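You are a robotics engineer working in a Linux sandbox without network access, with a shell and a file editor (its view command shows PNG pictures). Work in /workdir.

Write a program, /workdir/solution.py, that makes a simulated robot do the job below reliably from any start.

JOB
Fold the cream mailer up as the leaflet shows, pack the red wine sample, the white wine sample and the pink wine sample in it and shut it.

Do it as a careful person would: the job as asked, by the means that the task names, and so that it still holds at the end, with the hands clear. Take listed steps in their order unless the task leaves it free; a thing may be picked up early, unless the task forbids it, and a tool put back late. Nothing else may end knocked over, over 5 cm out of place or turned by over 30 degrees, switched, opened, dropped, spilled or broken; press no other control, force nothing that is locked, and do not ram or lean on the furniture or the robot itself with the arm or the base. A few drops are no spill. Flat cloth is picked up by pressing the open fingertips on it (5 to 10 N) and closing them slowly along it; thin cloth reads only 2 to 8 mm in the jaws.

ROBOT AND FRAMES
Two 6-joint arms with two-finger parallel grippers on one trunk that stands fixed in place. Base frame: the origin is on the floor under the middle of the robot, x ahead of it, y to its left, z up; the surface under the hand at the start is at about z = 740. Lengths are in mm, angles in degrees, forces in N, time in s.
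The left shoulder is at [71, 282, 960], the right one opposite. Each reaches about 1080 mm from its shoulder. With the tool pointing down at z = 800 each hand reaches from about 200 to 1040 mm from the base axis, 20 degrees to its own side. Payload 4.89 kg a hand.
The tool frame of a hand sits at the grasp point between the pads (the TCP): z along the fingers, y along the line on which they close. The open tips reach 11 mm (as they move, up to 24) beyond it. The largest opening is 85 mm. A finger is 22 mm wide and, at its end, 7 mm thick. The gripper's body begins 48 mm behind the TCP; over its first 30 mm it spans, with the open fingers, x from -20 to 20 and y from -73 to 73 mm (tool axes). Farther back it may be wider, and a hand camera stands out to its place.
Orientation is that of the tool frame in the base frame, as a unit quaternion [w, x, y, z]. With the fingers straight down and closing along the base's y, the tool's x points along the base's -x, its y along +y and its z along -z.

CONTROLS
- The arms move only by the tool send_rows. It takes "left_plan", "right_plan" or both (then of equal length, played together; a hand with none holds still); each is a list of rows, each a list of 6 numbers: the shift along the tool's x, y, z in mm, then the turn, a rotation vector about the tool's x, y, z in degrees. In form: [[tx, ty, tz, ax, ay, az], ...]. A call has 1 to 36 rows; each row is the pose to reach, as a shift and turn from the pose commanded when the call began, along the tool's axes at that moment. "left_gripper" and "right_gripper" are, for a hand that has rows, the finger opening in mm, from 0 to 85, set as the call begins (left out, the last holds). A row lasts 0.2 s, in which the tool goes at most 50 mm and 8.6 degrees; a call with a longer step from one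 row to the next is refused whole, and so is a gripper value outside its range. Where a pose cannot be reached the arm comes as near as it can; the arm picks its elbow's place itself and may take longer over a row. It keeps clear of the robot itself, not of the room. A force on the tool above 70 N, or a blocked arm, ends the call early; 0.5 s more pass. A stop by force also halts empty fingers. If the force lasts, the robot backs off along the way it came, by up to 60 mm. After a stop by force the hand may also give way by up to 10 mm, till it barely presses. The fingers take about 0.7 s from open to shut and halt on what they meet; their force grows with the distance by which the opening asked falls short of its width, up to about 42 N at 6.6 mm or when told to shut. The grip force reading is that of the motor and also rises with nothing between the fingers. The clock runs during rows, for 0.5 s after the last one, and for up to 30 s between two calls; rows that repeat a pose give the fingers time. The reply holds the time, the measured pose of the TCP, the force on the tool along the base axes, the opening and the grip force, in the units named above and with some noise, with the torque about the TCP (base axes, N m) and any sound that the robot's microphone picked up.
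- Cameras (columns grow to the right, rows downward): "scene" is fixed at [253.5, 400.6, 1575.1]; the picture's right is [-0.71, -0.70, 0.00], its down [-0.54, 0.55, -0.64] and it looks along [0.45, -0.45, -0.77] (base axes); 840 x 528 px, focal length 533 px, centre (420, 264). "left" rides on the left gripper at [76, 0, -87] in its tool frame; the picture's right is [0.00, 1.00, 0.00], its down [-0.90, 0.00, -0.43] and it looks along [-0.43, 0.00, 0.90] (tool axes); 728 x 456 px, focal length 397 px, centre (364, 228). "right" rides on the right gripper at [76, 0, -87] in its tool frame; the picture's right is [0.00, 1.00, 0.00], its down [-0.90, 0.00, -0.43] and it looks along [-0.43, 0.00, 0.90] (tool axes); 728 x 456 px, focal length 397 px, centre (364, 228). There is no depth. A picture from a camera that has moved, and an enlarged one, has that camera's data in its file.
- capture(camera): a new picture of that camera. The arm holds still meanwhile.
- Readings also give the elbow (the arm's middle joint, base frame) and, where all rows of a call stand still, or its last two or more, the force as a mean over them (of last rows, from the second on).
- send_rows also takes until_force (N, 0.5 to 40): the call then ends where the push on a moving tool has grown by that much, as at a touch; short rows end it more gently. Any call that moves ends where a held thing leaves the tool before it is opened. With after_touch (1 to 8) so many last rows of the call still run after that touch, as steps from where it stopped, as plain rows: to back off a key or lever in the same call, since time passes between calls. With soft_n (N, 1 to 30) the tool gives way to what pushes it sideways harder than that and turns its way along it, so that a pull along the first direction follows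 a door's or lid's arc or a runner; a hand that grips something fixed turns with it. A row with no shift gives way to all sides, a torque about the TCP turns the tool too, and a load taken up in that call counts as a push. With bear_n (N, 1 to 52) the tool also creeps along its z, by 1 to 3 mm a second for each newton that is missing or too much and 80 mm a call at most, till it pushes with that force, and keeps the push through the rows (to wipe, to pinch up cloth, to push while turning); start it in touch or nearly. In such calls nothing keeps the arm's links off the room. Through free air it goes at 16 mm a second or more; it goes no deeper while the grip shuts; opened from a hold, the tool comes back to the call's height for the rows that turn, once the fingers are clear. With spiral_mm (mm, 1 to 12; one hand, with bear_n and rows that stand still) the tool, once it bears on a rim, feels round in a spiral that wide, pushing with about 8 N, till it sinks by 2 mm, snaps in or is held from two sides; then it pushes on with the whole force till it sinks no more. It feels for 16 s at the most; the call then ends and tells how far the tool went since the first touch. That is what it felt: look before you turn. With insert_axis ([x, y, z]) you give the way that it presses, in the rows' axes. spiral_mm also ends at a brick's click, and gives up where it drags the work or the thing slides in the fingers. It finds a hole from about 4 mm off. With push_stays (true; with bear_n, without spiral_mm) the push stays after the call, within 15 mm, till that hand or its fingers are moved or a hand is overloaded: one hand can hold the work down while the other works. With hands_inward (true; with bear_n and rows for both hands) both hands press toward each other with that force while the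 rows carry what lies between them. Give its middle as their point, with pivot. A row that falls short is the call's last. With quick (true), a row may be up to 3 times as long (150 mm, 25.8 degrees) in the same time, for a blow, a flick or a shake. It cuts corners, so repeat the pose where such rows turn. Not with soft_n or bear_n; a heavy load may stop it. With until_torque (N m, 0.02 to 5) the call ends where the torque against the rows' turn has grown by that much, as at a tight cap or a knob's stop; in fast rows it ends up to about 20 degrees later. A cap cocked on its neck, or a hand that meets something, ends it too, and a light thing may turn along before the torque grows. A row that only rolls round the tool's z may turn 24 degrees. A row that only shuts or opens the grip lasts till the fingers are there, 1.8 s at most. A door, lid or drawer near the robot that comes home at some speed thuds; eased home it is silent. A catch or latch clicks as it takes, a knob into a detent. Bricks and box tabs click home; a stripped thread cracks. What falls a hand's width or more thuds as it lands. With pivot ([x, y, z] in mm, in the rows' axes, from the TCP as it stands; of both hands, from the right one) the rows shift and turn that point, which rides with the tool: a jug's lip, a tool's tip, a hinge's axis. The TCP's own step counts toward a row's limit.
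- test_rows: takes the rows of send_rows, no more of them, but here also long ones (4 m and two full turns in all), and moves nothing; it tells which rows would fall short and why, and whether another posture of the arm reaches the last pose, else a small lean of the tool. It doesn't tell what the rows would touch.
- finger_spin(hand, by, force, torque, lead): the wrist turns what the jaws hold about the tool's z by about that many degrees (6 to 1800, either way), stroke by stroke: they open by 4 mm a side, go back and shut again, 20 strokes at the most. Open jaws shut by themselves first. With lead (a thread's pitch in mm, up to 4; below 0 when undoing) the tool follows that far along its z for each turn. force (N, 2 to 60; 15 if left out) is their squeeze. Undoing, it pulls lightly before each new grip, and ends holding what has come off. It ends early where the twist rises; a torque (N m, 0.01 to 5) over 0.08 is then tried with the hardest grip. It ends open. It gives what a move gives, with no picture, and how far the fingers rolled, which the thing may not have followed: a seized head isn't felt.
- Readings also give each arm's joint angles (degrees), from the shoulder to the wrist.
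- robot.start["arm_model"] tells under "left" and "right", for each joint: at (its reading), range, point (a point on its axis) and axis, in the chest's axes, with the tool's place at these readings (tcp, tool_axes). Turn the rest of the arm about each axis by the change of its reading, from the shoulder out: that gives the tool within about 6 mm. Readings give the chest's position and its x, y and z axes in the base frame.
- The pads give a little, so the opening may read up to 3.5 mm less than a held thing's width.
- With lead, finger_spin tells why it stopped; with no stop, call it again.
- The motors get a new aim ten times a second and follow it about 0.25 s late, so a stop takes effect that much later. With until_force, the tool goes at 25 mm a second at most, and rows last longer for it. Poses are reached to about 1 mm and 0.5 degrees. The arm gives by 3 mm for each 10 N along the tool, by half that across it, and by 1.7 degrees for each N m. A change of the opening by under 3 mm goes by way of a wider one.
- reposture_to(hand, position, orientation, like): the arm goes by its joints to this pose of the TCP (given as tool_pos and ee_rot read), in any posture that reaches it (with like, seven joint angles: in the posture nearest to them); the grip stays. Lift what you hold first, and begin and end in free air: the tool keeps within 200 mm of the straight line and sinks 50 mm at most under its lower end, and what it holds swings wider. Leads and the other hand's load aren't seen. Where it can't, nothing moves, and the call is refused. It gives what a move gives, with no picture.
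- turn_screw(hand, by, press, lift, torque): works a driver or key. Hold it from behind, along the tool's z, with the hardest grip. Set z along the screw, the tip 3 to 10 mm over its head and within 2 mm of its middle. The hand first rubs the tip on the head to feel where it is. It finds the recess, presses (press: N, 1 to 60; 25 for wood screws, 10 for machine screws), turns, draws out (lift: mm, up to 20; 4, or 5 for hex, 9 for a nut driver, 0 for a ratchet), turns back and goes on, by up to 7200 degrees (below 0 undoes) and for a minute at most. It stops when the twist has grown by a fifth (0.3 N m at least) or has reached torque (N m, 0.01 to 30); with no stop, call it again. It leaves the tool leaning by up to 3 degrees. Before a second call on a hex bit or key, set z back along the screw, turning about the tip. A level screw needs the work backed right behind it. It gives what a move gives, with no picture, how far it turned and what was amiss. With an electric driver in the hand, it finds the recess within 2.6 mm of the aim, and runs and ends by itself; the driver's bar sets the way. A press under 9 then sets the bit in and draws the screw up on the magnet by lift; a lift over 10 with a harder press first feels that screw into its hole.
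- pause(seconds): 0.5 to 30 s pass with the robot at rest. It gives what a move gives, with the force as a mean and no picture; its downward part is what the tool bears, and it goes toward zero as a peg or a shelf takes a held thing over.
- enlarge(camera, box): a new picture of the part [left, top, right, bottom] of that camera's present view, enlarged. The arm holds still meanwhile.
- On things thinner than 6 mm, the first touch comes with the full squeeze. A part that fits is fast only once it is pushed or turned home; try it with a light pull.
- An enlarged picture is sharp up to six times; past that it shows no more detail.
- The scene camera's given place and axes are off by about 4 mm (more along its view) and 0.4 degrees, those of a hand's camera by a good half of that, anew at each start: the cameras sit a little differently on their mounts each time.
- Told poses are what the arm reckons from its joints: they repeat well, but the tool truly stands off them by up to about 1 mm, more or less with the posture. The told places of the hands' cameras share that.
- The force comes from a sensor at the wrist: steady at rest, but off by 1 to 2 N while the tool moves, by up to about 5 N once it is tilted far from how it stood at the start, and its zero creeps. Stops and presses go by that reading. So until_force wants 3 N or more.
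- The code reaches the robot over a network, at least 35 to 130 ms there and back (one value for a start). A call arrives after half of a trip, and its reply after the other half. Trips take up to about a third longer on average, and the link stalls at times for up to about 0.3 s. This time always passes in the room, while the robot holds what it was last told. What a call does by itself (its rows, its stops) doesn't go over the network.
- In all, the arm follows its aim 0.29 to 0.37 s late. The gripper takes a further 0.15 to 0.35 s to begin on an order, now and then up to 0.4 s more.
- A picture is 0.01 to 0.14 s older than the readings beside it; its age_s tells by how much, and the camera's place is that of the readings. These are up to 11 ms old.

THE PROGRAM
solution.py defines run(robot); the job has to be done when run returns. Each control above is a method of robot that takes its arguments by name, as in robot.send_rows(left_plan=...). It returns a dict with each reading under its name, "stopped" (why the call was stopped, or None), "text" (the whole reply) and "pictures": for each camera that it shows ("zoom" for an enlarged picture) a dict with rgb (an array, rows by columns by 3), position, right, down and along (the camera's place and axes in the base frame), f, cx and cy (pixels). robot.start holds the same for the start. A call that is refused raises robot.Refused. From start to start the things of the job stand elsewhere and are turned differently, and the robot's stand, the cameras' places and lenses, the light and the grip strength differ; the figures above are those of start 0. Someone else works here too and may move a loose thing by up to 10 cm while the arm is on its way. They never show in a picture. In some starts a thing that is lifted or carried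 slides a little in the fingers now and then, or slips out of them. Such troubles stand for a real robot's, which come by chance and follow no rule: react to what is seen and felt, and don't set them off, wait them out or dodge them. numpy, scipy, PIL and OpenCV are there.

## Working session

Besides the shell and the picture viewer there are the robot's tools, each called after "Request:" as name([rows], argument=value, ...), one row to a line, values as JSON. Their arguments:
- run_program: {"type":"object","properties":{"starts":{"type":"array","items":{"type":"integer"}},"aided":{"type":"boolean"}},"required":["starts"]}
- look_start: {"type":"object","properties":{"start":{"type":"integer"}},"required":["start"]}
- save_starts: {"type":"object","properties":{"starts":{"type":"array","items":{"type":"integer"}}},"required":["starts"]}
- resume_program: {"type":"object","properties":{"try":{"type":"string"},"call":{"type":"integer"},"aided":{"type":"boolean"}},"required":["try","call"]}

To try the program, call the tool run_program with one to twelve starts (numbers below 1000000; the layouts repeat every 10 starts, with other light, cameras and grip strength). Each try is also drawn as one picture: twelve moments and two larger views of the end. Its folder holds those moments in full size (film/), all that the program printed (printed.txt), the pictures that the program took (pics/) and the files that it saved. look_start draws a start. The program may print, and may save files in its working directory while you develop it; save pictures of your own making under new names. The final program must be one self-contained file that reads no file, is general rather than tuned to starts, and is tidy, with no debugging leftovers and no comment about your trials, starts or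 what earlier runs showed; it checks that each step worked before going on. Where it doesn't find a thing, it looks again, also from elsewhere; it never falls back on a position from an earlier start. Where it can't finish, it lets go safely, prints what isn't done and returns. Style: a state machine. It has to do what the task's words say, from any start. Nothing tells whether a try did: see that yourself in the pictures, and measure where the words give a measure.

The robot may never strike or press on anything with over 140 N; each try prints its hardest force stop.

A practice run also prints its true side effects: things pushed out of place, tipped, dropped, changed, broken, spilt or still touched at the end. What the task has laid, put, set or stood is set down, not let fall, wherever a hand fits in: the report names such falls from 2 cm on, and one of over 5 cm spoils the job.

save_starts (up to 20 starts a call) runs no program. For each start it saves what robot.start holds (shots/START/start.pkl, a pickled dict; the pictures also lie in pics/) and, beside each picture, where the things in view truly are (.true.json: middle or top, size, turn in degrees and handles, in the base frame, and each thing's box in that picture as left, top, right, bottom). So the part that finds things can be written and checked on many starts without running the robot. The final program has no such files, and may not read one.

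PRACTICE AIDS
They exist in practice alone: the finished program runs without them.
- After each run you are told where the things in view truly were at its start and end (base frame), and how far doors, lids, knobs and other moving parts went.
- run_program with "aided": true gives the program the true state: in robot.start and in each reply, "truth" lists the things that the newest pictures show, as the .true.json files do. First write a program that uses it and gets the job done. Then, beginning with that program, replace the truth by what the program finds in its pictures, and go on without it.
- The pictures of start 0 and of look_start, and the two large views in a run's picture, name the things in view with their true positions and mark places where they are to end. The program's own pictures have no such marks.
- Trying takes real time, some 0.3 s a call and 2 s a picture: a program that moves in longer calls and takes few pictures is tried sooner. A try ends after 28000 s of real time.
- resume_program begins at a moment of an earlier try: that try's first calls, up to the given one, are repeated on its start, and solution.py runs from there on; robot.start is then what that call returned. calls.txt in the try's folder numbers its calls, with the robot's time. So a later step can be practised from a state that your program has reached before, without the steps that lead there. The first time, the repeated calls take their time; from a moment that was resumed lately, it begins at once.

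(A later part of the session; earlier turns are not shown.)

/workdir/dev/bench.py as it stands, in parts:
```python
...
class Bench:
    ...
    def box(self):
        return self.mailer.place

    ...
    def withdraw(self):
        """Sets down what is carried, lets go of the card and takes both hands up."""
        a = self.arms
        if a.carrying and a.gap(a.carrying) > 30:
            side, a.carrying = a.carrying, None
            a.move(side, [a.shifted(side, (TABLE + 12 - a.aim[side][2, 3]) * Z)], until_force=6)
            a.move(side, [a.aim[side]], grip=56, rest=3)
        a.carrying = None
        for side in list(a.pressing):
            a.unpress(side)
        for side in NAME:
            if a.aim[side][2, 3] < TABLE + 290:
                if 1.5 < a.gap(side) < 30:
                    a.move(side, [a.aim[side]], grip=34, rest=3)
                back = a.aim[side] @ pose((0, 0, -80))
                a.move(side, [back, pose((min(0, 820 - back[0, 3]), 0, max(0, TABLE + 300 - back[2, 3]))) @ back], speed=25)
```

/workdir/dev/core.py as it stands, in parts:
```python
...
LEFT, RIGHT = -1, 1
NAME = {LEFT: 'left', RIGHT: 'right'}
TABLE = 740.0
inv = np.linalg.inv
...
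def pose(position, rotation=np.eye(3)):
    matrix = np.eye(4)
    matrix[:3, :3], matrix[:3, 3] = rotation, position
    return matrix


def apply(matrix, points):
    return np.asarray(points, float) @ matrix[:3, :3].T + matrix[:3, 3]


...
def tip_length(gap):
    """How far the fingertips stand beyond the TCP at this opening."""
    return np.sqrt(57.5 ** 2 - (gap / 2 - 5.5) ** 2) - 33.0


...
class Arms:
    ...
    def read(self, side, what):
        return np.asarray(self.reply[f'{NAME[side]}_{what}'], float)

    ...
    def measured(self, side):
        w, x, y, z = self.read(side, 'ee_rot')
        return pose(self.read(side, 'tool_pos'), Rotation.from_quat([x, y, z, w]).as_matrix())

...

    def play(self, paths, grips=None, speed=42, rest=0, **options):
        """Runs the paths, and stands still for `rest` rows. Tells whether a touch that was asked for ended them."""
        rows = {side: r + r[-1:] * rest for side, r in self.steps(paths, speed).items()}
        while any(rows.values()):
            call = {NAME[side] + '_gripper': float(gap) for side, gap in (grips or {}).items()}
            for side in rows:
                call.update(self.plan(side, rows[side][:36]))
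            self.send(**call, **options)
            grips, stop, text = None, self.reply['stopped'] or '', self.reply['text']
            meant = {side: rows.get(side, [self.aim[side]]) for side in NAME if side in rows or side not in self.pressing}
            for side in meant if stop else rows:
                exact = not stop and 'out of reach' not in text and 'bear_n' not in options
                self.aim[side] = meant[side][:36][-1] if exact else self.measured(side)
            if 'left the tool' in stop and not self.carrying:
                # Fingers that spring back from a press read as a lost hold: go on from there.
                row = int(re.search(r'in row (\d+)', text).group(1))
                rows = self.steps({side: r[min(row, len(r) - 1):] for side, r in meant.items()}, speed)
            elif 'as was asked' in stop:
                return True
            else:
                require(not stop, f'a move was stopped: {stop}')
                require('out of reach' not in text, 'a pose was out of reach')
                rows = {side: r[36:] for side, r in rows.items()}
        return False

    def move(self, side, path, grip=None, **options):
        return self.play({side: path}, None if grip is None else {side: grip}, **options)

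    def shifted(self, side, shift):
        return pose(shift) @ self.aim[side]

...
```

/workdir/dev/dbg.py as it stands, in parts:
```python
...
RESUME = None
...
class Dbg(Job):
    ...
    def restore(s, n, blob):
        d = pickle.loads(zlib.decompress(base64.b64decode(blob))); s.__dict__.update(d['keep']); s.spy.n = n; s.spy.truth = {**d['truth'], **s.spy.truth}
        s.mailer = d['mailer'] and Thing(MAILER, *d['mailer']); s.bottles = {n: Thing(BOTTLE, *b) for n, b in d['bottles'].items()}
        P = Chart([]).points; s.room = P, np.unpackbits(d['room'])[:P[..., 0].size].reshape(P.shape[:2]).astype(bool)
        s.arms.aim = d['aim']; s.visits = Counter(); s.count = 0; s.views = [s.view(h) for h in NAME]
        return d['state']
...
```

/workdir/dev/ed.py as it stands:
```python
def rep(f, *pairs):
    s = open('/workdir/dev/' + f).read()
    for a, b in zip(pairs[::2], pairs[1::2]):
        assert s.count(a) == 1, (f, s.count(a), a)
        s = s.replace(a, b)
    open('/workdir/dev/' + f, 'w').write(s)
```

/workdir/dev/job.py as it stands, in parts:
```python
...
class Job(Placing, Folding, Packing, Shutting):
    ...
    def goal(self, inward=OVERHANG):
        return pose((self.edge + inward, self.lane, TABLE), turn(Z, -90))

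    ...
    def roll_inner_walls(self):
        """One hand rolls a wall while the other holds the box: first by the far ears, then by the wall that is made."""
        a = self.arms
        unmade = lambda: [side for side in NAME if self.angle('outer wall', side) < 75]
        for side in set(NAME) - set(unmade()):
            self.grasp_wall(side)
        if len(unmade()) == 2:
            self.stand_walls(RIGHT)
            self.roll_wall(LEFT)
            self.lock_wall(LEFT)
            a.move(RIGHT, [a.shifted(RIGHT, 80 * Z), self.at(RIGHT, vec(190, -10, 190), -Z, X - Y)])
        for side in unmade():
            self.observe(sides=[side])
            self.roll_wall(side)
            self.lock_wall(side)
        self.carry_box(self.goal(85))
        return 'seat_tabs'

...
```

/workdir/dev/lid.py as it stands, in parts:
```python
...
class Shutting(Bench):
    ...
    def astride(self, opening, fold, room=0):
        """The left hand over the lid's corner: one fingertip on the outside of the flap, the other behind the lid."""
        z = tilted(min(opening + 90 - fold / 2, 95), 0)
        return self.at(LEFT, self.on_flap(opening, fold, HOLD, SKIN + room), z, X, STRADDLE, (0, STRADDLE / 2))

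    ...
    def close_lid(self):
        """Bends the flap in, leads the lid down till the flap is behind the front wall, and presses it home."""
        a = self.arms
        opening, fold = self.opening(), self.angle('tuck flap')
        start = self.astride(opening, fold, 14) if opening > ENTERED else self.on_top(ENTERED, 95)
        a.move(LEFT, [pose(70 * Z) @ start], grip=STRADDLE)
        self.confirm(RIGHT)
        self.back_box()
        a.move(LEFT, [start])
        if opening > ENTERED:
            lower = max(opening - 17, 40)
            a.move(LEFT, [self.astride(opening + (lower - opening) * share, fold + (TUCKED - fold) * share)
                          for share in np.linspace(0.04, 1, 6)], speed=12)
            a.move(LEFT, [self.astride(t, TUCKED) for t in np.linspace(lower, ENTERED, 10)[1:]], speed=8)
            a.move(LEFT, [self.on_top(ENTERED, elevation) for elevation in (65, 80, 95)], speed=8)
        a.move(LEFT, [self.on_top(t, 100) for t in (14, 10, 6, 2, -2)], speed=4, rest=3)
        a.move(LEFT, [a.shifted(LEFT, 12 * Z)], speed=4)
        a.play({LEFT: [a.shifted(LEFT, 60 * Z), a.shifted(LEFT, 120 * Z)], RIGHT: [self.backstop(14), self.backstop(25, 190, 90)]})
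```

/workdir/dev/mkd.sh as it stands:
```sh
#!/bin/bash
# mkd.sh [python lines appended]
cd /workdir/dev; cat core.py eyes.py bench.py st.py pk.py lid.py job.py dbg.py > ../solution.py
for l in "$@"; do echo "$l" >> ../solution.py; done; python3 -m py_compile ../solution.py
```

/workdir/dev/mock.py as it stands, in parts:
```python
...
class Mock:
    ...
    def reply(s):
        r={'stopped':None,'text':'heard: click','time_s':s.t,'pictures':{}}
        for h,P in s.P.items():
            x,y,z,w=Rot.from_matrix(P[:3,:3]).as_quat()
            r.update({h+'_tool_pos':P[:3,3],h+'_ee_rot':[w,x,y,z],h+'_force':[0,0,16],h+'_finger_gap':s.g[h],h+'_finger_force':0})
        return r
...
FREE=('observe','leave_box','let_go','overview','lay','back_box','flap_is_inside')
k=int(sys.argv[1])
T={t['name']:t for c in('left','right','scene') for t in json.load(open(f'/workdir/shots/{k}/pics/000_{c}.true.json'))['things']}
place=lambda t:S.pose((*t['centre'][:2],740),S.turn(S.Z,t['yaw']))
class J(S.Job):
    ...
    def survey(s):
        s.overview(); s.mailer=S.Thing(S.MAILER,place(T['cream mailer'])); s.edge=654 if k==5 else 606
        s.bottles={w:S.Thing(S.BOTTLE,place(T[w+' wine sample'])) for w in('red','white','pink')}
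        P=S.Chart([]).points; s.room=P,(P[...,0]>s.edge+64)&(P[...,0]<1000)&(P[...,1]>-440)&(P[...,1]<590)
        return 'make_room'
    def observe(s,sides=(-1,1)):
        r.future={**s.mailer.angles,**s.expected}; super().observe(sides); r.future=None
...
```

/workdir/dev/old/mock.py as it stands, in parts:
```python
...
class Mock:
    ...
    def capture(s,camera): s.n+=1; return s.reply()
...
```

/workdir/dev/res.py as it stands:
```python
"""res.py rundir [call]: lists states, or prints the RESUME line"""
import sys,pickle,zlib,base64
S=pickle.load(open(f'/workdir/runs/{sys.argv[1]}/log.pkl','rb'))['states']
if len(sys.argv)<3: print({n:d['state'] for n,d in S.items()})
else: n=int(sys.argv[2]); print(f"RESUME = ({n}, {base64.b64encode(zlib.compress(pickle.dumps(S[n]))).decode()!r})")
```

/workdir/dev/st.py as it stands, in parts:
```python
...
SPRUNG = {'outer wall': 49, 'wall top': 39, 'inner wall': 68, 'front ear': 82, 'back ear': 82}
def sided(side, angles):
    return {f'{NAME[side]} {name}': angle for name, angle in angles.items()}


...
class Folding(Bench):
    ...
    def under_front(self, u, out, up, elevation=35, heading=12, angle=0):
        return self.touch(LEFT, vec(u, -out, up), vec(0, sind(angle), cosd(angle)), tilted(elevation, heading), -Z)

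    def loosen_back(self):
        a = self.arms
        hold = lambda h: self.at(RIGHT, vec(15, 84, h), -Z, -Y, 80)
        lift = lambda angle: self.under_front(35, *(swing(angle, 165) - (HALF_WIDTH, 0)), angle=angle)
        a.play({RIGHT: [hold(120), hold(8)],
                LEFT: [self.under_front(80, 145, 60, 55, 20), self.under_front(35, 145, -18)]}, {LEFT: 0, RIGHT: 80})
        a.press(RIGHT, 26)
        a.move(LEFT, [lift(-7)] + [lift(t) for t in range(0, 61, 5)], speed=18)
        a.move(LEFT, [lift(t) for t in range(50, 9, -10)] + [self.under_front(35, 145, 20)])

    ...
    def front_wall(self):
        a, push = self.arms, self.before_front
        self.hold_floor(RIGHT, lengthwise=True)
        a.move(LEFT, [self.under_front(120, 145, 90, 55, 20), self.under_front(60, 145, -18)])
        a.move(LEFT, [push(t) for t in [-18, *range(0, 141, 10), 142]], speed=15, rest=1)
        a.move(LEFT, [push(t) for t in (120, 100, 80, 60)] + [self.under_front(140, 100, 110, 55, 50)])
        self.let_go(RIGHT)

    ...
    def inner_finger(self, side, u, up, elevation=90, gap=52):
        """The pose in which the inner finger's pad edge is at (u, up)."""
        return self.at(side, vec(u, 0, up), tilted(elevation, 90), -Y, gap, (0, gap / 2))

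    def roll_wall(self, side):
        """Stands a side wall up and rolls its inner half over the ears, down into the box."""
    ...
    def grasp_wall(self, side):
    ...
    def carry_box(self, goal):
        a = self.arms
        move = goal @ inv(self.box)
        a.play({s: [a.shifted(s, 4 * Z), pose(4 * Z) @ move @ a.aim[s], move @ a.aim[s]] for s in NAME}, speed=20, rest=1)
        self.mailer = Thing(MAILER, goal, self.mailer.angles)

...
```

Request:
run_program(starts=[12])

```text
start 12: the program ran to its end; ended at 19 s after 201 calls; force stops 0; side effects: none; picture: runs/040_start12/film.png
truly, at the start (base frame, mm): cream mailer middle [756.0, 189.0, 741.0], turned -65.0 degrees; red wine sample middle [732.0, 491.0, 748.0], turned 166.0 degrees; cream mailer inside top [760.0, 191.0, 743.0], turned -65.0 degrees; white wine sample middle [895.0, 527.0, 748.0], turned -65.0 degrees; pink wine sample middle [846.0, -189.0, 748.0], turned -47.0 degrees; cream mailer left inner wall middle [668.0, 376.0, 741.0], turned to 0.0 degrees (shut 90.0, open 0.0); cream mailer left wall top middle [683.0, 344.0, 741.0], turned to 0.0 degrees (shut 90.0, open 0.0); cream mailer right front ear middle [729.0, 37.0, 741.0], turned to -0.0 degrees (shut 90.0, open 0.0); cream mailer left front ear middle [621.0, 265.0, 741.0], turned to -0.0 degrees (shut 90.0, open 0.0); cream mailer left outer wall middle [698.0, 312.0, 741.0], turned to -0.0 degrees (shut 90.0, open 0.0); cream mailer front wall middle [674.0, 150.0, 741.0], turned to 0.0 degrees (shut 90.0, open 0.0); cream mailer left back ear middle [784.0, 341.0, 741.0], turned to 0.0 degrees (shut 90.0, open 0.0); cream mailer right outer wall middle [814.0, 66.0, 741.0], turned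 to -0.0 degrees (shut 90.0, open 0.0); cream mailer right wall top middle [829.0, 33.0, 741.0], turned to 0.0 degrees (shut 90.0, open 0.0); cream mailer right inner wall middle [844.0, 2.0, 741.0], turned to 0.0 degrees (shut 90.0, open 0.0)
truly, at the end (base frame, mm): cream mailer middle [756.0, 189.0, 741.0], turned -65.0 degrees; red wine sample middle [732.0, 491.0, 748.0], turned 166.0 degrees; cream mailer inside top [760.0, 191.0, 743.0], turned -65.0 degrees; white wine sample middle [895.0, 527.0, 748.0], turned -65.0 degrees; pink wine sample middle [846.0, -189.0, 748.0], turned -47.0 degrees; cream mailer left front ear middle [621.0, 265.0, 741.0], turned to -0.0 degrees (shut 90.0, open 0.0); cream mailer front wall middle [674.0, 150.0, 741.0], turned to 0.0 degrees (shut 90.0, open 0.0); cream mailer left outer wall middle [698.0, 312.0, 741.0], turned to -0.0 degrees (shut 90.0, open 0.0); cream mailer left wall top middle [683.0, 344.0, 741.0], turned to 0.0 degrees (shut 90.0, open 0.0); cream mailer left inner wall middle [668.0, 376.0, 741.0], turned to 0.0 degrees (shut 90.0, open 0.0); cream mailer right front ear middle [729.0, 37.0, 741.0], turned to -0.0 degrees (shut 90.0, open 0.0); cream mailer left back ear middle [784.0, 341.0, 741.0], turned to 0.0 degrees (shut 90.0, open 0.0); cream mailer back wall middle [839.0, 228.0, 741.0], turned to -0.0 degrees (shut 90.0, open 0.0); cream mailer right outer wall middle [814.0, 66.0, 741.0], turned to -0.0 degrees (shut 90.0, open 0.0); cream mailer right wall top middle [829.0, 33.0, 741.0], turned to 0.0 degrees (shut 90.0, open 0.0); cream mailer right back ear middle [891.0, 113.0, 741.0], turned to 0.0 degrees (shut 90.0, open 0.0)
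truly, parts that move: cream mailer left inner wall turns from 90 (shut) to 0 (open) degrees: 0 at the start, 0 to 0 on the way, 0 at the end; cream mailer left wall top turns from 90 (shut) to 0 (open) degrees: 0 at the start, 0 to 0 on the way, 0 at the end; cream mailer right front ear turns from 90 (shut) to 0 (open) degrees: -0 at the start, -0 to -0 on the way, -0 at the end; cream mailer left front ear turns from 90 (shut) to 0 (open) degrees: -0 at the start, -0 to -0 on the way, -0 at the end; cream mailer left outer wall turns from 90 (shut) to 0 (open) degrees: -0 at the start, -0 to -0 on the way, -0 at the end; cream mailer front wall turns from 90 (shut) to 0 (open) degrees: 0 at the start, 0 to 0 on the way, 0 at the end; cream mailer left back ear turns from 90 (shut) to 0 (open) degrees: 0 at the start, 0 to 0 on the way, 0 at the end; cream mailer right outer wall turns from 90 (shut) to 0 (open) degrees: -0 at the start, -0 to -0 on the way, -0 at the end
-60 {(35, 12): 4, (35, 25): 20, (35, 0): -4, (42, 12): 16, (42, 25): 28}
0 {(35, 12): 0, (35, 25): 16, (35, 0): -8, (42, 12): 12, (42, 25): 24}
30 {(35, 12): 0, (35, 25): 12, (35, 0): -8, (42, 12): 8, (42, 25): 20}
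60 {(35, 12): -4, (35, 25): 8, (35, 0): -8, (42, 12): 8, (42, 25): 16}
-60 -1 [64, 100, 100]
-60 1 [32, 36, 100]
[100, 100, 100, 8]
60 -1 [32, 36, 100]
60 1 [64, 100, 100]
[100, 100, 84, 0]
```

```bash
cd /workdir/dev; cat > t.py <<'E'
from ed import rep
rep('core.py', "speed=42, rest=0, **options):", "speed=42, rest=0, strict=True, **options):", """            elif 'as was asked' in stop:
                return True
""", """            elif 'as was asked' in stop or 'out of reach' in text and not strict:
                return True
""", '''Tells whether a touch that was asked for ended them."""''', '''Tells whether they ended early in a way that is allowed:
        at a touch that was asked for or, unless strict, at the end of the arm's reach."""''')
rep('bench.py', """                back = a.aim[side] @ pose((0, 0, -80))
                a.move(side, [back, pose((min(0, 820 - back[0, 3]), 0, max(0, TABLE + 300 - back[2, 3]))) @ back], speed=25)
""", """                a.move(side, [a.aim[side] @ pose((0, 0, -80))], speed=25, strict=False)
                x, _, z = a.aim[side][:3, 3]
                a.move(side, [a.shifted(side, (np.clip(x, 520, 820) - x, 0, max(0, TABLE + 300 - z)))], speed=25, strict=False)
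""")
rep('st.py', """    def loosen_back(self):
""", """    def off_front(self, u, up):
        return self.under_front(u, 136, up, 42, 25)

    def loosen_back(self):
""", "self.under_front(35, 145, -18)]}", "self.off_front(35, -18)]}", "[self.under_front(35, 145, 20)])", "[self.off_front(35, 20)])", "self.under_front(60, 145, -18)])", "self.off_front(60, -18)])")
E
python3 t.py; cat > x7.py <<'E'
import sys
def run(robot):
    job = Dbg(robot); a = job.arms; s = job.spy; job.restore(*RESUME)
    job.expected = sided(LEFT, SPRUNG); job.observe()
    global STOP_AT
    STOP_AT = 'fetch_bottle'
    try: job.run('roll_inner_walls')
    except Quit: pass
E
./mk.sh core.py eyes.py bench.py st.py pk.py lid.py job.py; for k in 2 5; do python3 mock.py $k 2>&1 | grep -v "turn_blank\|feel_table\| lay \|back_box" | cut -c1-200 & done; wait; python3 res.py 036_start16;  grep -A1 "== seat" ../runs/036_start16/trace.txt | head -3| cut -c1-200; grep "observe s" ../runs/036_start16/trace.txt | tail -3 | cut -c1-300
```

```text
move_aside red [732. 520.] lane 50
move_aside pink [ 844. -332.] lane 50
The mailer is folded, packed and shut.
layout 2 lane 50 time 464 calls 243
  #58 t=137 ears left 7rows D=687 q5=38 q6=26 dq=14 gg=170 aa=224 tab=15 arm=73 q3=91 bot=8  <<<<
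  #166 t=316 pick left 11rows D=816 q5=77 q6=19 dq=25 gg=401 aa=408 tab=107 arm=193 q3=81  <<<<
  #167 t=317 pick left 3rows D=815 q5=77 q6=19 dq=4 gg=567 aa=452 tab=35 arm=121 q3=9  <<<<
  #168 t=318 pick left 1rows D=815 q5=77 q6=19 dq=1 gg=580 aa=452 tab=29 arm=115 q3=8  <<<<
  #169 t=318 pick left 1rows D=816 q5=77 q6=19 dq=3 gg=588 aa=452 tab=7 arm=93 q3=5  <<<<
  #170 t=319 pick left 1rows D=816 q5=77 q6=19 dq=0 gg=592 aa=452 tab=2 arm=92 q3=5  <<<<
  #171 t=320 pick left 2rows D=816 q5=77 q6=19 dq=2 gg=584 aa=452 tab=13 arm=103 q3=8  <<<<
  #172 t=322 move_aside left 7rows D=784 q5=79 q6=16 dq=25 gg=524 aa=452 tab=12 arm=97 q3=78  <<<<
move_aside white [924. 328.] lane -10
  #243 t=446 close_lid left 6rows D=851 q5=77 q6=70 dq=24 gg=142 aa=163 tab=276 arm=340 q3=74 l-tf@4=55 <<<< UNREACH5
  #246 t=452 close_lid left 2rows D=838 q5=88 q6=70 dq=2 gg=84 aa=125 tab=206 arm=309 q3=0  <<<< UNREACH0 UNREACH1
  #247 t=454 close_lid left 8rows D=820 q5=88 q6=70 dq=11 gg=64 aa=123 tab=159 arm=277 q3=39  <<<< UNREACH0
The mailer is folded, packed and shut.
layout 5 lane -10 time 470 calls 253
{0: 'survey', 9: 'place_blank', 35: 'raise_back_wall', 54: 'raise_front_wall', 67: 'fold_ears', 99: 'raise_outer_walls', 125: 'roll_inner_walls', 156: 'seat_tabs', 166: 'seat_tabs', 177: 'seat_tabs', 188: 'seat_tabs', 199: 'seat_tabs', 210: 'seat_tabs'}
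#156 == seat_tabs (623 s real)
#157 t=319 seat_walls | l*[-97.   -0.   10.7] F[ 0.4 -0.5  0.5] g30.4 | r*[96.6 -0.1 10.9] F[0.1 0.2 0.3] g30.4 
--
#207 observe s233 1.5s box [694.   23.3] -91.2 err [ 0.  -0.7] 0.8 bw=85/84 fw=85/84 lbe=90/83 lfe=90/82 lid=0/-1 liw=92/70 low=49/49 lw=0/0 lwt=88/38 rbe=90/90 rfe=90/90 riw=92/87 row=88/90 rw=0/0 rwt=88/92 tf=0/0
#210 observe s236 1.3s box [694.1  23.3] -91.2 err [ 0.1 -0.7] 0.8 bw=85/84 fw=85/84 lbe=90/83 lfe=90/82 lid=0/-1 liw=92/70 low=49/49 lw=0/0 lwt=88/38 rbe=90/90 rfe=90/90 riw=92/87 row=88/90 rw=0/0 rwt=88/92 tf=0/0
#218 observe s89 1.7s box [694.1  25.9] -91.8 err [0.1 1.9] 0.2 bw=85/84 fw=90/84 lbe=90/83 lfe=90/83 lid=0/-0 liw=92/70 low=53/49 lw=0/0 lwt=88/38 rbe=90/90 rfe=90/90 riw=92/86 row=90/90 rw=0/0 rwt=88/93 tf=0/0
```

```bash
cd /workdir/dev; cat > t.py <<'E'
from ed import rep
rep('lid.py', "min(opening + 90 - fold / 2, 95)", "min(opening + 90 - fold / 2, np.interp(opening, (80, 96), (95, 75)))", "[pose(70 * Z) @ start]", "[pose(50 * Z) @ start]")
rep('mock.py', "s.edge=654 if k==5 else 606", "s.edge=(654 if k==5 else 606)+FAR", "k=int(sys.argv[1])", "k=int(sys.argv[1]); FAR=int(os.environ.get('FAR',0))", "S.pose((*t['centre'][:2],740),", "S.pose((t['centre'][0]+FAR*(k!=5),t['centre'][1],740),")
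E
python3 t.py; ./mk.sh core.py eyes.py bench.py st.py pk.py lid.py job.py; (python3 mock.py 5 2>&1 | grep -v "turn_blank\|feel_table\| pick " | cut -c1-200 > /tmp/a) & (FAR=30 python3 mock.py 5 2>&1 | grep -v "turn_blank\|feel_table\| pick " | cut -c1-200 > /tmp/b); wait; cat /tmp/a /tmp/b
```

```text
  #58 t=137 ears left 7rows D=687 q5=38 q6=26 dq=14 gg=170 aa=224 tab=15 arm=73 q3=91 bot=8  <<<<
  #144 t=300 lay left 3rows D=675 q5=85 q6=25 dq=1 gg=174 aa=110 tab=10 arm=123 q3=69 bot=314 l-riw@0=9 <<<<
  #172 t=322 move_aside left 7rows D=784 q5=79 q6=16 dq=25 gg=524 aa=452 tab=12 arm=97 q3=78  <<<<
move_aside white [924. 328.] lane -10
  #191 t=349 lay left 3rows D=646 q5=86 q6=22 dq=1 gg=212 aa=162 tab=10 arm=123 q3=76 bot=364 l-liw@0=9 <<<<
  #237 t=432 back_box right 3rows D=785 q5=37 q6=26 dq=2 gg=98 aa=148 tab=23 arm=75 q3=36 r-bw@2=2 <<<<
  #245 t=451 back_box right 3rows D=785 q5=37 q6=26 dq=2 gg=135 aa=164 tab=23 arm=75 q3=36 r-bw@2=2 <<<<
The mailer is folded, packed and shut.
layout 5 lane -10 time 470 calls 253
  #144 t=300 lay left 3rows D=706 q5=85 q6=25 dq=1 gg=174 aa=110 tab=10 arm=123 q3=61 bot=297 l-riw@0=9 <<<<
  #172 t=322 move_aside left 7rows D=784 q5=79 q6=16 dq=25 gg=523 aa=452 tab=12 arm=97 q3=78  <<<<
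move_aside white [924. 324.] lane -20
  #191 t=349 lay left 3rows D=677 q5=86 q6=22 dq=1 gg=212 aa=162 tab=10 arm=123 q3=68 bot=347 l-liw@0=9 <<<<
  #218 t=389 wing left 14rows D=808 q5=37 q6=57 dq=12 gg=146 aa=234 tab=121 arm=180 q3=71  <<<<
  #227 t=409 wing right 14rows D=811 q5=38 q6=61 dq=14 gg=151 aa=234 tab=116 arm=175 q3=74  <<<<
  #236 t=430 back_box right 15rows D=826 q5=37 q6=61 dq=17 gg=100 aa=152 tab=23 arm=75 q3=74 r-bw@14=15 <<<< UNREACH9 UNREACH10 UNREACH11 UNREACH12 UNREACH13 UNREACH14
  #237 t=431 back_box right 3rows D=814 q5=37 q6=27 dq=10 gg=98 aa=148 tab=23 arm=75 q3=19 r-bw@2=2 <<<<
  #241 t=441 crease_flap left+right 7rows D=826 q5=37 q6=88 dq=13 gg=141 aa=191 tab=23 arm=75 q3=103  <<<< UNREACH1 UNREACH2 UNREACH3 UNREACH4 UNREACH5 UNREACH6
  #242 t=444 observe left+right 11rows D=809 q5=47 q6=86 dq=17 gg=323 aa=357 tab=92 arm=151 q3=101 r-bw@1=79 <<<<
  #244 t=450 back_box right 15rows D=826 q5=37 q6=61 dq=17 gg=114 aa=132 tab=23 arm=75 q3=74 r-bw@14=15 <<<< UNREACH9 UNREACH10 UNREACH11 UNREACH12 UNREACH13 UNREACH14
  #245 t=451 back_box right 3rows D=814 q5=37 q6=27 dq=10 gg=135 aa=164 tab=23 arm=75 q3=19 r-bw@2=2 <<<<
  #252 t=466 close_lid left+right 7rows D=826 q5=37 q6=68 dq=13 gg=97 aa=144 tab=23 arm=75 q3=49  <<<< UNREACH1 UNREACH2 UNREACH3 UNREACH4 UNREACH5 UNREACH6
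  #253 t=469 observe left+right 11rows D=809 q5=47 q6=67 dq=17 gg=239 aa=277 tab=92 arm=151 q3=79 r-bw@1=79 <<<<
The mailer is folded, packed and shut.
layout 5 lane -20 time 469 calls 253
```

```bash
cd /workdir/dev; cat > t.py <<'E'
from ed import rep
rep('job.py', "self.carry_box(self.goal(85))", "self.carry_box(self.goal(np.clip(730 - self.edge, 60, 85)))")
E
python3 t.py; ./mkd.sh "$(python3 res.py 036_start16 210)" "$(cat x7.py)"
```

```text
(no output)
```

Request:
resume_program(try="036_start16", call=210, aided=true)

```text
start 16: the program ran to its end; ended at 870 s after 247 calls; force stops 0; side effects: none; picture: runs/041_start16/film.png
truly, at the start (base frame, mm): cream mailer middle [754.0, 69.0, 741.0], turned -52.0 degrees; red wine sample middle [709.0, 401.0, 748.0], turned -114.0 degrees; cream mailer inside top [757.0, 72.0, 743.0], turned -52.0 degrees; white wine sample middle [888.0, 410.0, 748.0], turned -69.0 degrees; pink wine sample middle [749.0, -397.0, 748.0], turned 177.0 degrees; cream mailer left inner wall middle [626.0, 232.0, 741.0], turned to 0.0 degrees (shut 90.0, open 0.0); cream mailer left wall top middle [647.0, 204.0, 741.0], turned to -0.0 degrees (shut 90.0, open 0.0); cream mailer left front ear middle [605.0, 113.0, 741.0], turned to -0.0 degrees (shut 90.0, open 0.0); cream mailer left outer wall middle [670.0, 176.0, 741.0], turned to -0.0 degrees (shut 90.0, open 0.0); cream mailer front wall middle [683.0, 13.0, 741.0], turned to 0.0 degrees (shut 90.0, open 0.0); cream mailer right front ear middle [761.0, -85.0, 741.0], turned to -0.0 degrees (shut 90.0, open 0.0); cream mailer left back ear middle [746.0, 224.0, 741.0], turned to 0.0 degrees (shut 90.0, open 0.0); cream mailer right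 outer wall middle [838.0, -38.0, 741.0], turned to -0.0 degrees (shut 90.0, open 0.0); cream mailer right wall top middle [860.0, -66.0, 741.0], turned to 0.0 degrees (shut 90.0, open 0.0); cream mailer right inner wall middle [882.0, -94.0, 741.0], turned to 0.0 degrees (shut 90.0, open 0.0); cream mailer left lid wing middle [824.0, 272.0, 741.0], turned to 0.0 degrees (shut 90.0, open 0.0)
truly, at the end (base frame, mm): cream mailer middle [687.0, 21.0, 741.0], turned -88.0 degrees; red wine sample middle [709.0, 401.0, 748.0], turned -114.0 degrees; cream mailer inside top [691.0, 21.0, 743.0], turned -88.0 degrees; white wine sample middle [888.0, 410.0, 748.0], turned -69.0 degrees; pink wine sample middle [749.0, -397.0, 748.0], turned 177.0 degrees; cream mailer tuck flap middle [767.0, 24.0, 948.0], turned to 0.0 degrees (shut 90.0, open 0.0); cream mailer left lid wing middle [754.0, 140.0, 863.0], turned to 0.0 degrees (shut 90.0, open 0.0); cream mailer right lid wing middle [763.0, -92.0, 863.0], turned to 0.1 degrees (shut 90.0, open 0.0); cream mailer lid middle [758.0, 24.0, 863.0], turned to -0.2 degrees (shut 90.0, open 0.0); cream mailer left inner wall middle [682.0, 135.0, 808.0], turned to 69.8 degrees (shut 90.0, open 0.0); cream mailer right wall top middle [691.0, -79.0, 807.0], turned to 86.6 degrees (shut 90.0, open 0.0); cream mailer left wall top middle [681.0, 166.0, 795.0], turned to 41.4 degrees (shut 90.0, open 0.0); cream mailer right inner wall middle [691.0, -75.0, 775.0], turned to 92.8 degrees (shut 90.0, open 0.0); cream mailer right outer wall middle [691.0, -83.0, 774.0], turned to 89.5 degrees (shut 90.0, open 0.0); cream mailer left back ear middle [719.0, 126.0, 775.0], turned to 81.9 degrees (shut 90.0, open 0.0); cream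 mailer left front ear middle [647.0, 123.0, 775.0], turned to 81.9 degrees (shut 90.0, open 0.0)
truly, parts that move: cream mailer left inner wall turns from 90 (shut) to 0 (open) degrees: 0 at the start, 0 to 118.1 on the way, 69.8 at the end; cream mailer left wall top turns from 90 (shut) to 0 (open) degrees: -0 at the start, -0 to 73.8 on the way, 41.4 at the end; cream mailer left front ear turns from 90 (shut) to 0 (open) degrees: -0 at the start, -0 to 90.7 on the way, 81.9 at the end; cream mailer left outer wall turns from 90 (shut) to 0 (open) degrees: -0 at the start, -0 to 90.4 on the way, 50.4 at the end; cream mailer front wall turns from 90 (shut) to 0 (open) degrees: 0 at the start, 0 to 92.1 on the way, 84.2 at the end; cream mailer right front ear turns from 90 (shut) to 0 (open) degrees: -0 at the start, -0 to 91.8 on the way, 89.5 at the end; cream mailer left back ear turns from 90 (shut) to 0 (open) degrees: 0 at the start, 0 to 90.6 on the way, 81.9 at the end; cream mailer right outer wall turns from 90 (shut) to 0 (open) degrees: -0 at the start, -0 to 90.4 on the way, 89.5 at the end
#247 t=467 !! SETBACK the left inner wall does not click into its slots []
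roll_inner_walls: the left inner wall does not click into its slots
#287 t=542 !! SETBACK the left inner wall does not click into its slots []
roll_inner_walls: the left inner wall does not click into its slots
#328 t=621 !! SETBACK the left inner wall does not click into its slots []
roll_inner_walls: the left inner wall does not click into its slots
#370 t=700 !! SETBACK the left inner wall does not click into its slots []
roll_inner_walls: the left inner wall does not click into its slots
#410 t=778 !! SETBACK the left inner wall does not click into its slots []
roll_inner_walls: the left inner wall does not click into its slots
#451 t=858 !! SETBACK the left inner wall does not click into its slots []
roll_inner_walls: the left inner wall does not click into its slots
Not done: roll inner walls, and the steps after it.
```

```bash
cd /workdir/runs; sed -n 1,46p 041_start16/trace.txt | sed -e 's/  */ /g' | cut -c1-230
```

```text
#213 t=405 observe | l*[-187.8 -34.1 310.4] F[ 0.5 -0.9 -1. ] g0.0 | r*[189.3 -26.3 310.9] F[-0.5 0.1 1. ] g0.0 
#215 observe s259 2.5s box [694.4 23.8] -91.2 err [ 0.4 -0.2] 0.8 bw=85/84 fw=85/84 lbe=0/83 lfe=81/82 lid=0/-1 liw=80/70 low=50/49 lw=0/0 lwt=64/38 rbe=90/90 rfe=90/90 riw=92/87 row=89/90 rw=0/0 rwt=88/92 tf=0/0
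#215 == roll_inner_walls (10 s real)
#216 t=410 grasp_wall | l[-187.4 -34.3 310.4] F[ 0.5 -0.5 -0.5] g0.0 | r*[ 98.2 -0.3 150. ] F[0.3 0.7 0.4] g29.9 
#218 t=412 grasp_wall | l[-187.3 -34.2 310.4] F[ 0.7 -0.5 -0.8] g0.0 | r*[98.3 0.4 80.7] F[0.1 0.4 0.6] g29.9 
#219 t=415 grasp_wall | l[-187.4 -34.2 310.4] F[ 0.6 -0.6 -0.9] g0.0 | r*[98.2 -0.1 10.8] F[-0.3 0.5 0.6] g29.9 
#220 t=417 grasp_wall | l[-187.4 -34.2 310.4] F[ 0.6 -0.5 -0.9] g0.0 | r*[98.2 -0.1 9.9] F[0.3 0.6 0.6] g9.2 
#221 t=418 observe | l*[-187.4 -34.2 310.4] F[ 0.7 -0.7 -0.7] g0.0 | r[98.2 -0.1 9.9] F[-0. 0.3 0.8] g9.2 
#222 observe s104 0.8s box [692.9 22.7] -90.8 err [-0.1 -3.3] 0.2 bw=86/85 fw=85/85 lbe=0/82 lfe=81/82 lid=0/-0 liw=80/70 low=48/49 lw=0/0 lwt=64/38 rbe=90/90 rfe=90/90 riw=92/88 row=94/90 rw=0/0 rwt=88/92 tf=0/0
#223 t=422 roll_wall | l*[-178.6 0.4 53.7] F[ 1.8 0. -2.2] g51.9 | r[97.2 0.6 9.9] F[-0.1 1.1 0.2] g9.2 
#224 t=427 roll_wall | l*[-80.8 -0.1 57.2] F[-1.1 0.2 -0.1] g52.4 | r[97.5 0.6 9.9] F[1.5 0.5 0.2] g9.2 
#225 t=429 roll_wall | l*[-81.9 -0.3 28.9] F[-0.4 -0.7 1. ] g52.4 | r[97.5 0.7 9.9] F[1.1 0.7 0.6] g9.2 
#226 t=431 lock_wall | l*[-82.4 0.1 21.4] F[-5.7 0.2 1.4] g45.5 | r[99.6 1. 9.8] F[5.2 0.7 0.7] g9.2 
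#227 t=432 lock_wall | l*[-86.5 0.1 15.9] F[-6.1 0.3 4.3] g37.2 | r[99.9 1. 9.8] F[6.4 0.8 0.3] g9.2 
#228 t=434 lock_wall | l*[-90.3 0.2 11.9] F[-6.9 0.1 5.3] g29.3 | r[100. 0.8 9.7] F[ 7.5 -0.6 1.8] g9.2 
#229 t=436 lock_wall | l*[-94.6 0.5 9.9] F[-9. -0. 3.9] g19.1 | r[100.8 1.1 9.6] F[9. 0.7 0.2] g9.2 
#230 t=437 lock_wall | l*[-100.4 0.4 9.8] F[-5.4 -0.4 3.5] g9.2 | r[100. 0.8 9.8] F[7.1 1. 1.1] g9.2 
#231 t=440 lock_wall | l*[-100.3 1.2 6.9] F[-6.7 -1.4 17.9] g9.2 | r[100. 0.7 9.9] F[6.6 0.5 0.4] g9.2 
#232 t=442 lock_wall | l*[-100.2 1. 2.6] F[-7.5 1. 8.9] g9.7 | r[99.9 0.7 9.8] F[6.1 0.4 0. ] g9.2 
#233 t=443 lock_wall | l*[-83. -0.3 18.9] F[-6.9 0.1 -0.1] g45.5 | r[99.1 1.2 10.9] F[ 6.3 -0. 2.9] g9.7 
#234 t=445 lock_wall | l*[-86.6 -0.2 13.1] F[-7.2 -0.1 0.4] g37.6 | r[99.6 0.9 9.9] F[7.1 0.6 1. ] g9.7 
#235 t=446 lock_wall | l*[-89.7 0.1 9.6] F[-7.6 0.3 0.1] g29.3 | r[100.1 1.1 9.8] F[7.9 0.7 0.9] g9.2 
#236 t=448 lock_wall | l*[-95.3 0. 8.3] F[ 1.4 -0.3 -0.2] g18.5 | r[101.3 1. 9.8] F[-1.2 1. 0.3] g9.2 ['stopped in row 3 (left hand): the held thing left the tool; the commanded pose is now the measured one']
#237 t=450 lock_wall | l*[-95.3 0.6 9.3] F[-3.1 -0.5 1. ] g19.1 | r*[100.5 1.7 9.7] F[2.3 1.4 2.3] g9.2 
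#238 t=451 lock_wall | l*[-100.8 -0.2 9.2] F[-0.2 -0.2 0.2] g9.2 | r[99.6 1.5 9.6] F[0.9 1.2 2.7] g9.2 
#239 t=453 lock_wall | l*[-100.5 0.2 9. ] F[-1.7 -5.7 21.1] g9.2 | r[99.8 1.5 9.6] F[1.3 1. 2.8] g9.2 
#240 t=455 lock_wall | l*[-100.7 0.2 9.1] F[-0.2 0.5 0.1] g9.2 | r[99.6 1.5 9.6] F[ 1.3 -0.6 3.2] g9.2 
#241 t=456 lock_wall | l*[-83.2 0.2 21. ] F[-2. -0.4 -0.7] g44.9 | r[99.7 1.5 9.5] F[1.8 1.5 2.3] g9.2 
#242 t=458 lock_wall | l*[-87.6 -0.2 14.1] F[-1.6 0.2 0.9] g35.6 | r[99.7 1.1 9.5] F[ 1.7 -0.7 2.8] g9.2 
#243 t=460 lock_wall | l*[-91.4 0.1 11.6] F[-3.8 -0.5 2.6] g26.8 | r[100.2 0.9 9.4] F[3. 0.7 2.7] g9.2 
#244 t=462 lock_wall | l*[-95.2 0.4 9.9] F[-3.4 -0.6 1.2] g18.0 | r[100.9 0.9 9.3] F[3.1 0.3 1.7] g9.2 
#245 t=463 lock_wall | l*[-100.4 0.1 9.4] F[-0.3 -0.2 2.5] g9.2 | r[100.2 0.7 9.7] F[1.9 0.4 0. ] g9.2 
#246 t=465 lock_wall | l*[-100.4 0.4 9.2] F[-2.5 -6.7 24. ] g9.2 | r[100.1 0.5 10. ] F[ 0.8 2.1 -0.2] g9.2 
#247 t=467 lock_wall | l*[-100.5 0.3 9.2] F[ 0.1 -0.5 0. ] g9.2 | r[99.9 0.7 9.7] F[0.8 0.5 0.1] g9.2 
#247 !! SETBACK the left inner wall does not click into its slots []
#248 t=469 withdraw | l*[-100.4 0.2 9.8] F[ 0.8 -0.4 0.1] g34.1 | r[99.7 0.6 9.7] F[-0.7 0.7 -0.1] g9.2 
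#249 t=470 withdraw | l*[-100.5 0.4 80.5] F[ 0.1 0. -0.2] g34.1 | r[100.1 0.6 9.7] F[ 0.3 0.9 -0.3] g9.2 
#250 t=473 withdraw | l*[-100.1 0.2 276.5] F[-0.4 -0.3 -0.3] g34.1 | r[100. 0.6 9.7] F[-0.1 0.6 0.2] g9.2 
#251 t=475 withdraw | l[-100. 0.3 276.4] F[ 0.1 -0.4 -0.1] g34.1 | r*[100. 0.6 10.9] F[-0.4 0.9 -0.9] g34.3 
#252 t=476 withdraw | l[-100. 0.2 276.5] F[ 0.1 -0.4 0.2] g34.1 | r*[99.8 0.9 90.8] F[-0.1 0.7 -0.5] g34.3 
#253 t=479 withdraw | l[-100. 0.2 276.4] F[ 0.1 -0.2 0.3] g34.1 | r*[ 98.7 0.6 277.2] F[-0.1 0.6 -0.2] g34.3 
#254 t=482 observe | l*[-190.4 -32.5 310. ] F[ 0.7 -0.5 -1.3] g0.0 | r*[190.5 -26.7 310.6] F[-0.8 0.5 0.8] g0.0 
#256 observe s267 1.8s box [692.6 22.9] -90.2 err [-0.4 -0.1] 0.8 bw=85/85 fw=85/85 lbe=96/83 lfe=81/83 lid=0/-0 liw=74/70 low=50/50 lw=0/0 lwt=51/42 rbe=90/90 rfe=90/90 riw=92/89 row=89/90 rw=0/0 rwt=88/90 tf=0/0
#256 == roll_inner_walls (294 s real)
#257 t=486 grasp_wall | l[-190.6 -30.6 309.7] F[ 0.5 -0.5 -0.5] g0.0 | r*[100.4 -0.3 149.9] F[-0.1 0.6 0.5] g29.9 
#259 t=487 grasp_wall | l[-190.4 -30.6 309.7] F[ 0.4 -0.4 -0.9] g0.0 | r*[101. 0.4 80.5] F[ 0.4 0.4 -0.1] g29.9 
```

```bash
cd /workdir/dev; cat > x7.py <<'E'
def run(robot):
    job = Dbg(robot); a = job.arms; s = job.spy; job.restore(*RESUME)
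    job.expected = sided(LEFT, SPRUNG); job.observe()
    def st(tag, side=LEFT):
        text = a.reply['text']; s.capture(camera='scene'); T = s.truth; R = job.box[:3, :3].T; n = NAME[side][0]
        print(tag, apply(inv(job.box), T['base']['centre']), *[f"{k}={T[k]['now']}" for k in ('bw', 'fw', 'lfe', 'lbe', n + 'ow', n + 'wt', n + 'iw')], apply(inv(job.box) @ a.measured(side), tip_length(10) * Z), R @ a.read(side, 'force'), a.gap(side), a.read(side, 'finger_force'), [l for l in text.split('\n') if not l.startswith(('time_s', 'left', 'right', 'chest'))])
    job.grasp_wall(RIGHT); job.observe([LEFT]); job.roll_wall(LEFT); st('rolled')
    side = LEFT; pinch = lambda height: job.inner_finger(side, 94.5, height, 90, 10)
    for gap, u, up in ((44, 60, 21), (36, 68, 14), (28, 75, 14), (18, 84, 14)):
        a.move(side, [job.inner_finger(side, u, up, 90, gap)], grip=gap, rest=2); st(gap)
    a.move(side, [pinch(14)], grip=0, rest=2); st('pinch')
    a.move(side, [pinch(14)], grip=7, rest=2); st('7')
    for h in (9, 4, -1, -6):
        a.move(side, [pinch(h)], speed=2, rest=2); st(h)
    s.enlarge(camera='scene', box=[330, 190, 510, 310])
    a.move(side, [pinch(8)], speed=2, rest=2); st('eased')
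E
./mkd.sh "$(python3 res.py 036_start16 210)" "$(cat x7.py)"
```

```text
(no output)
```

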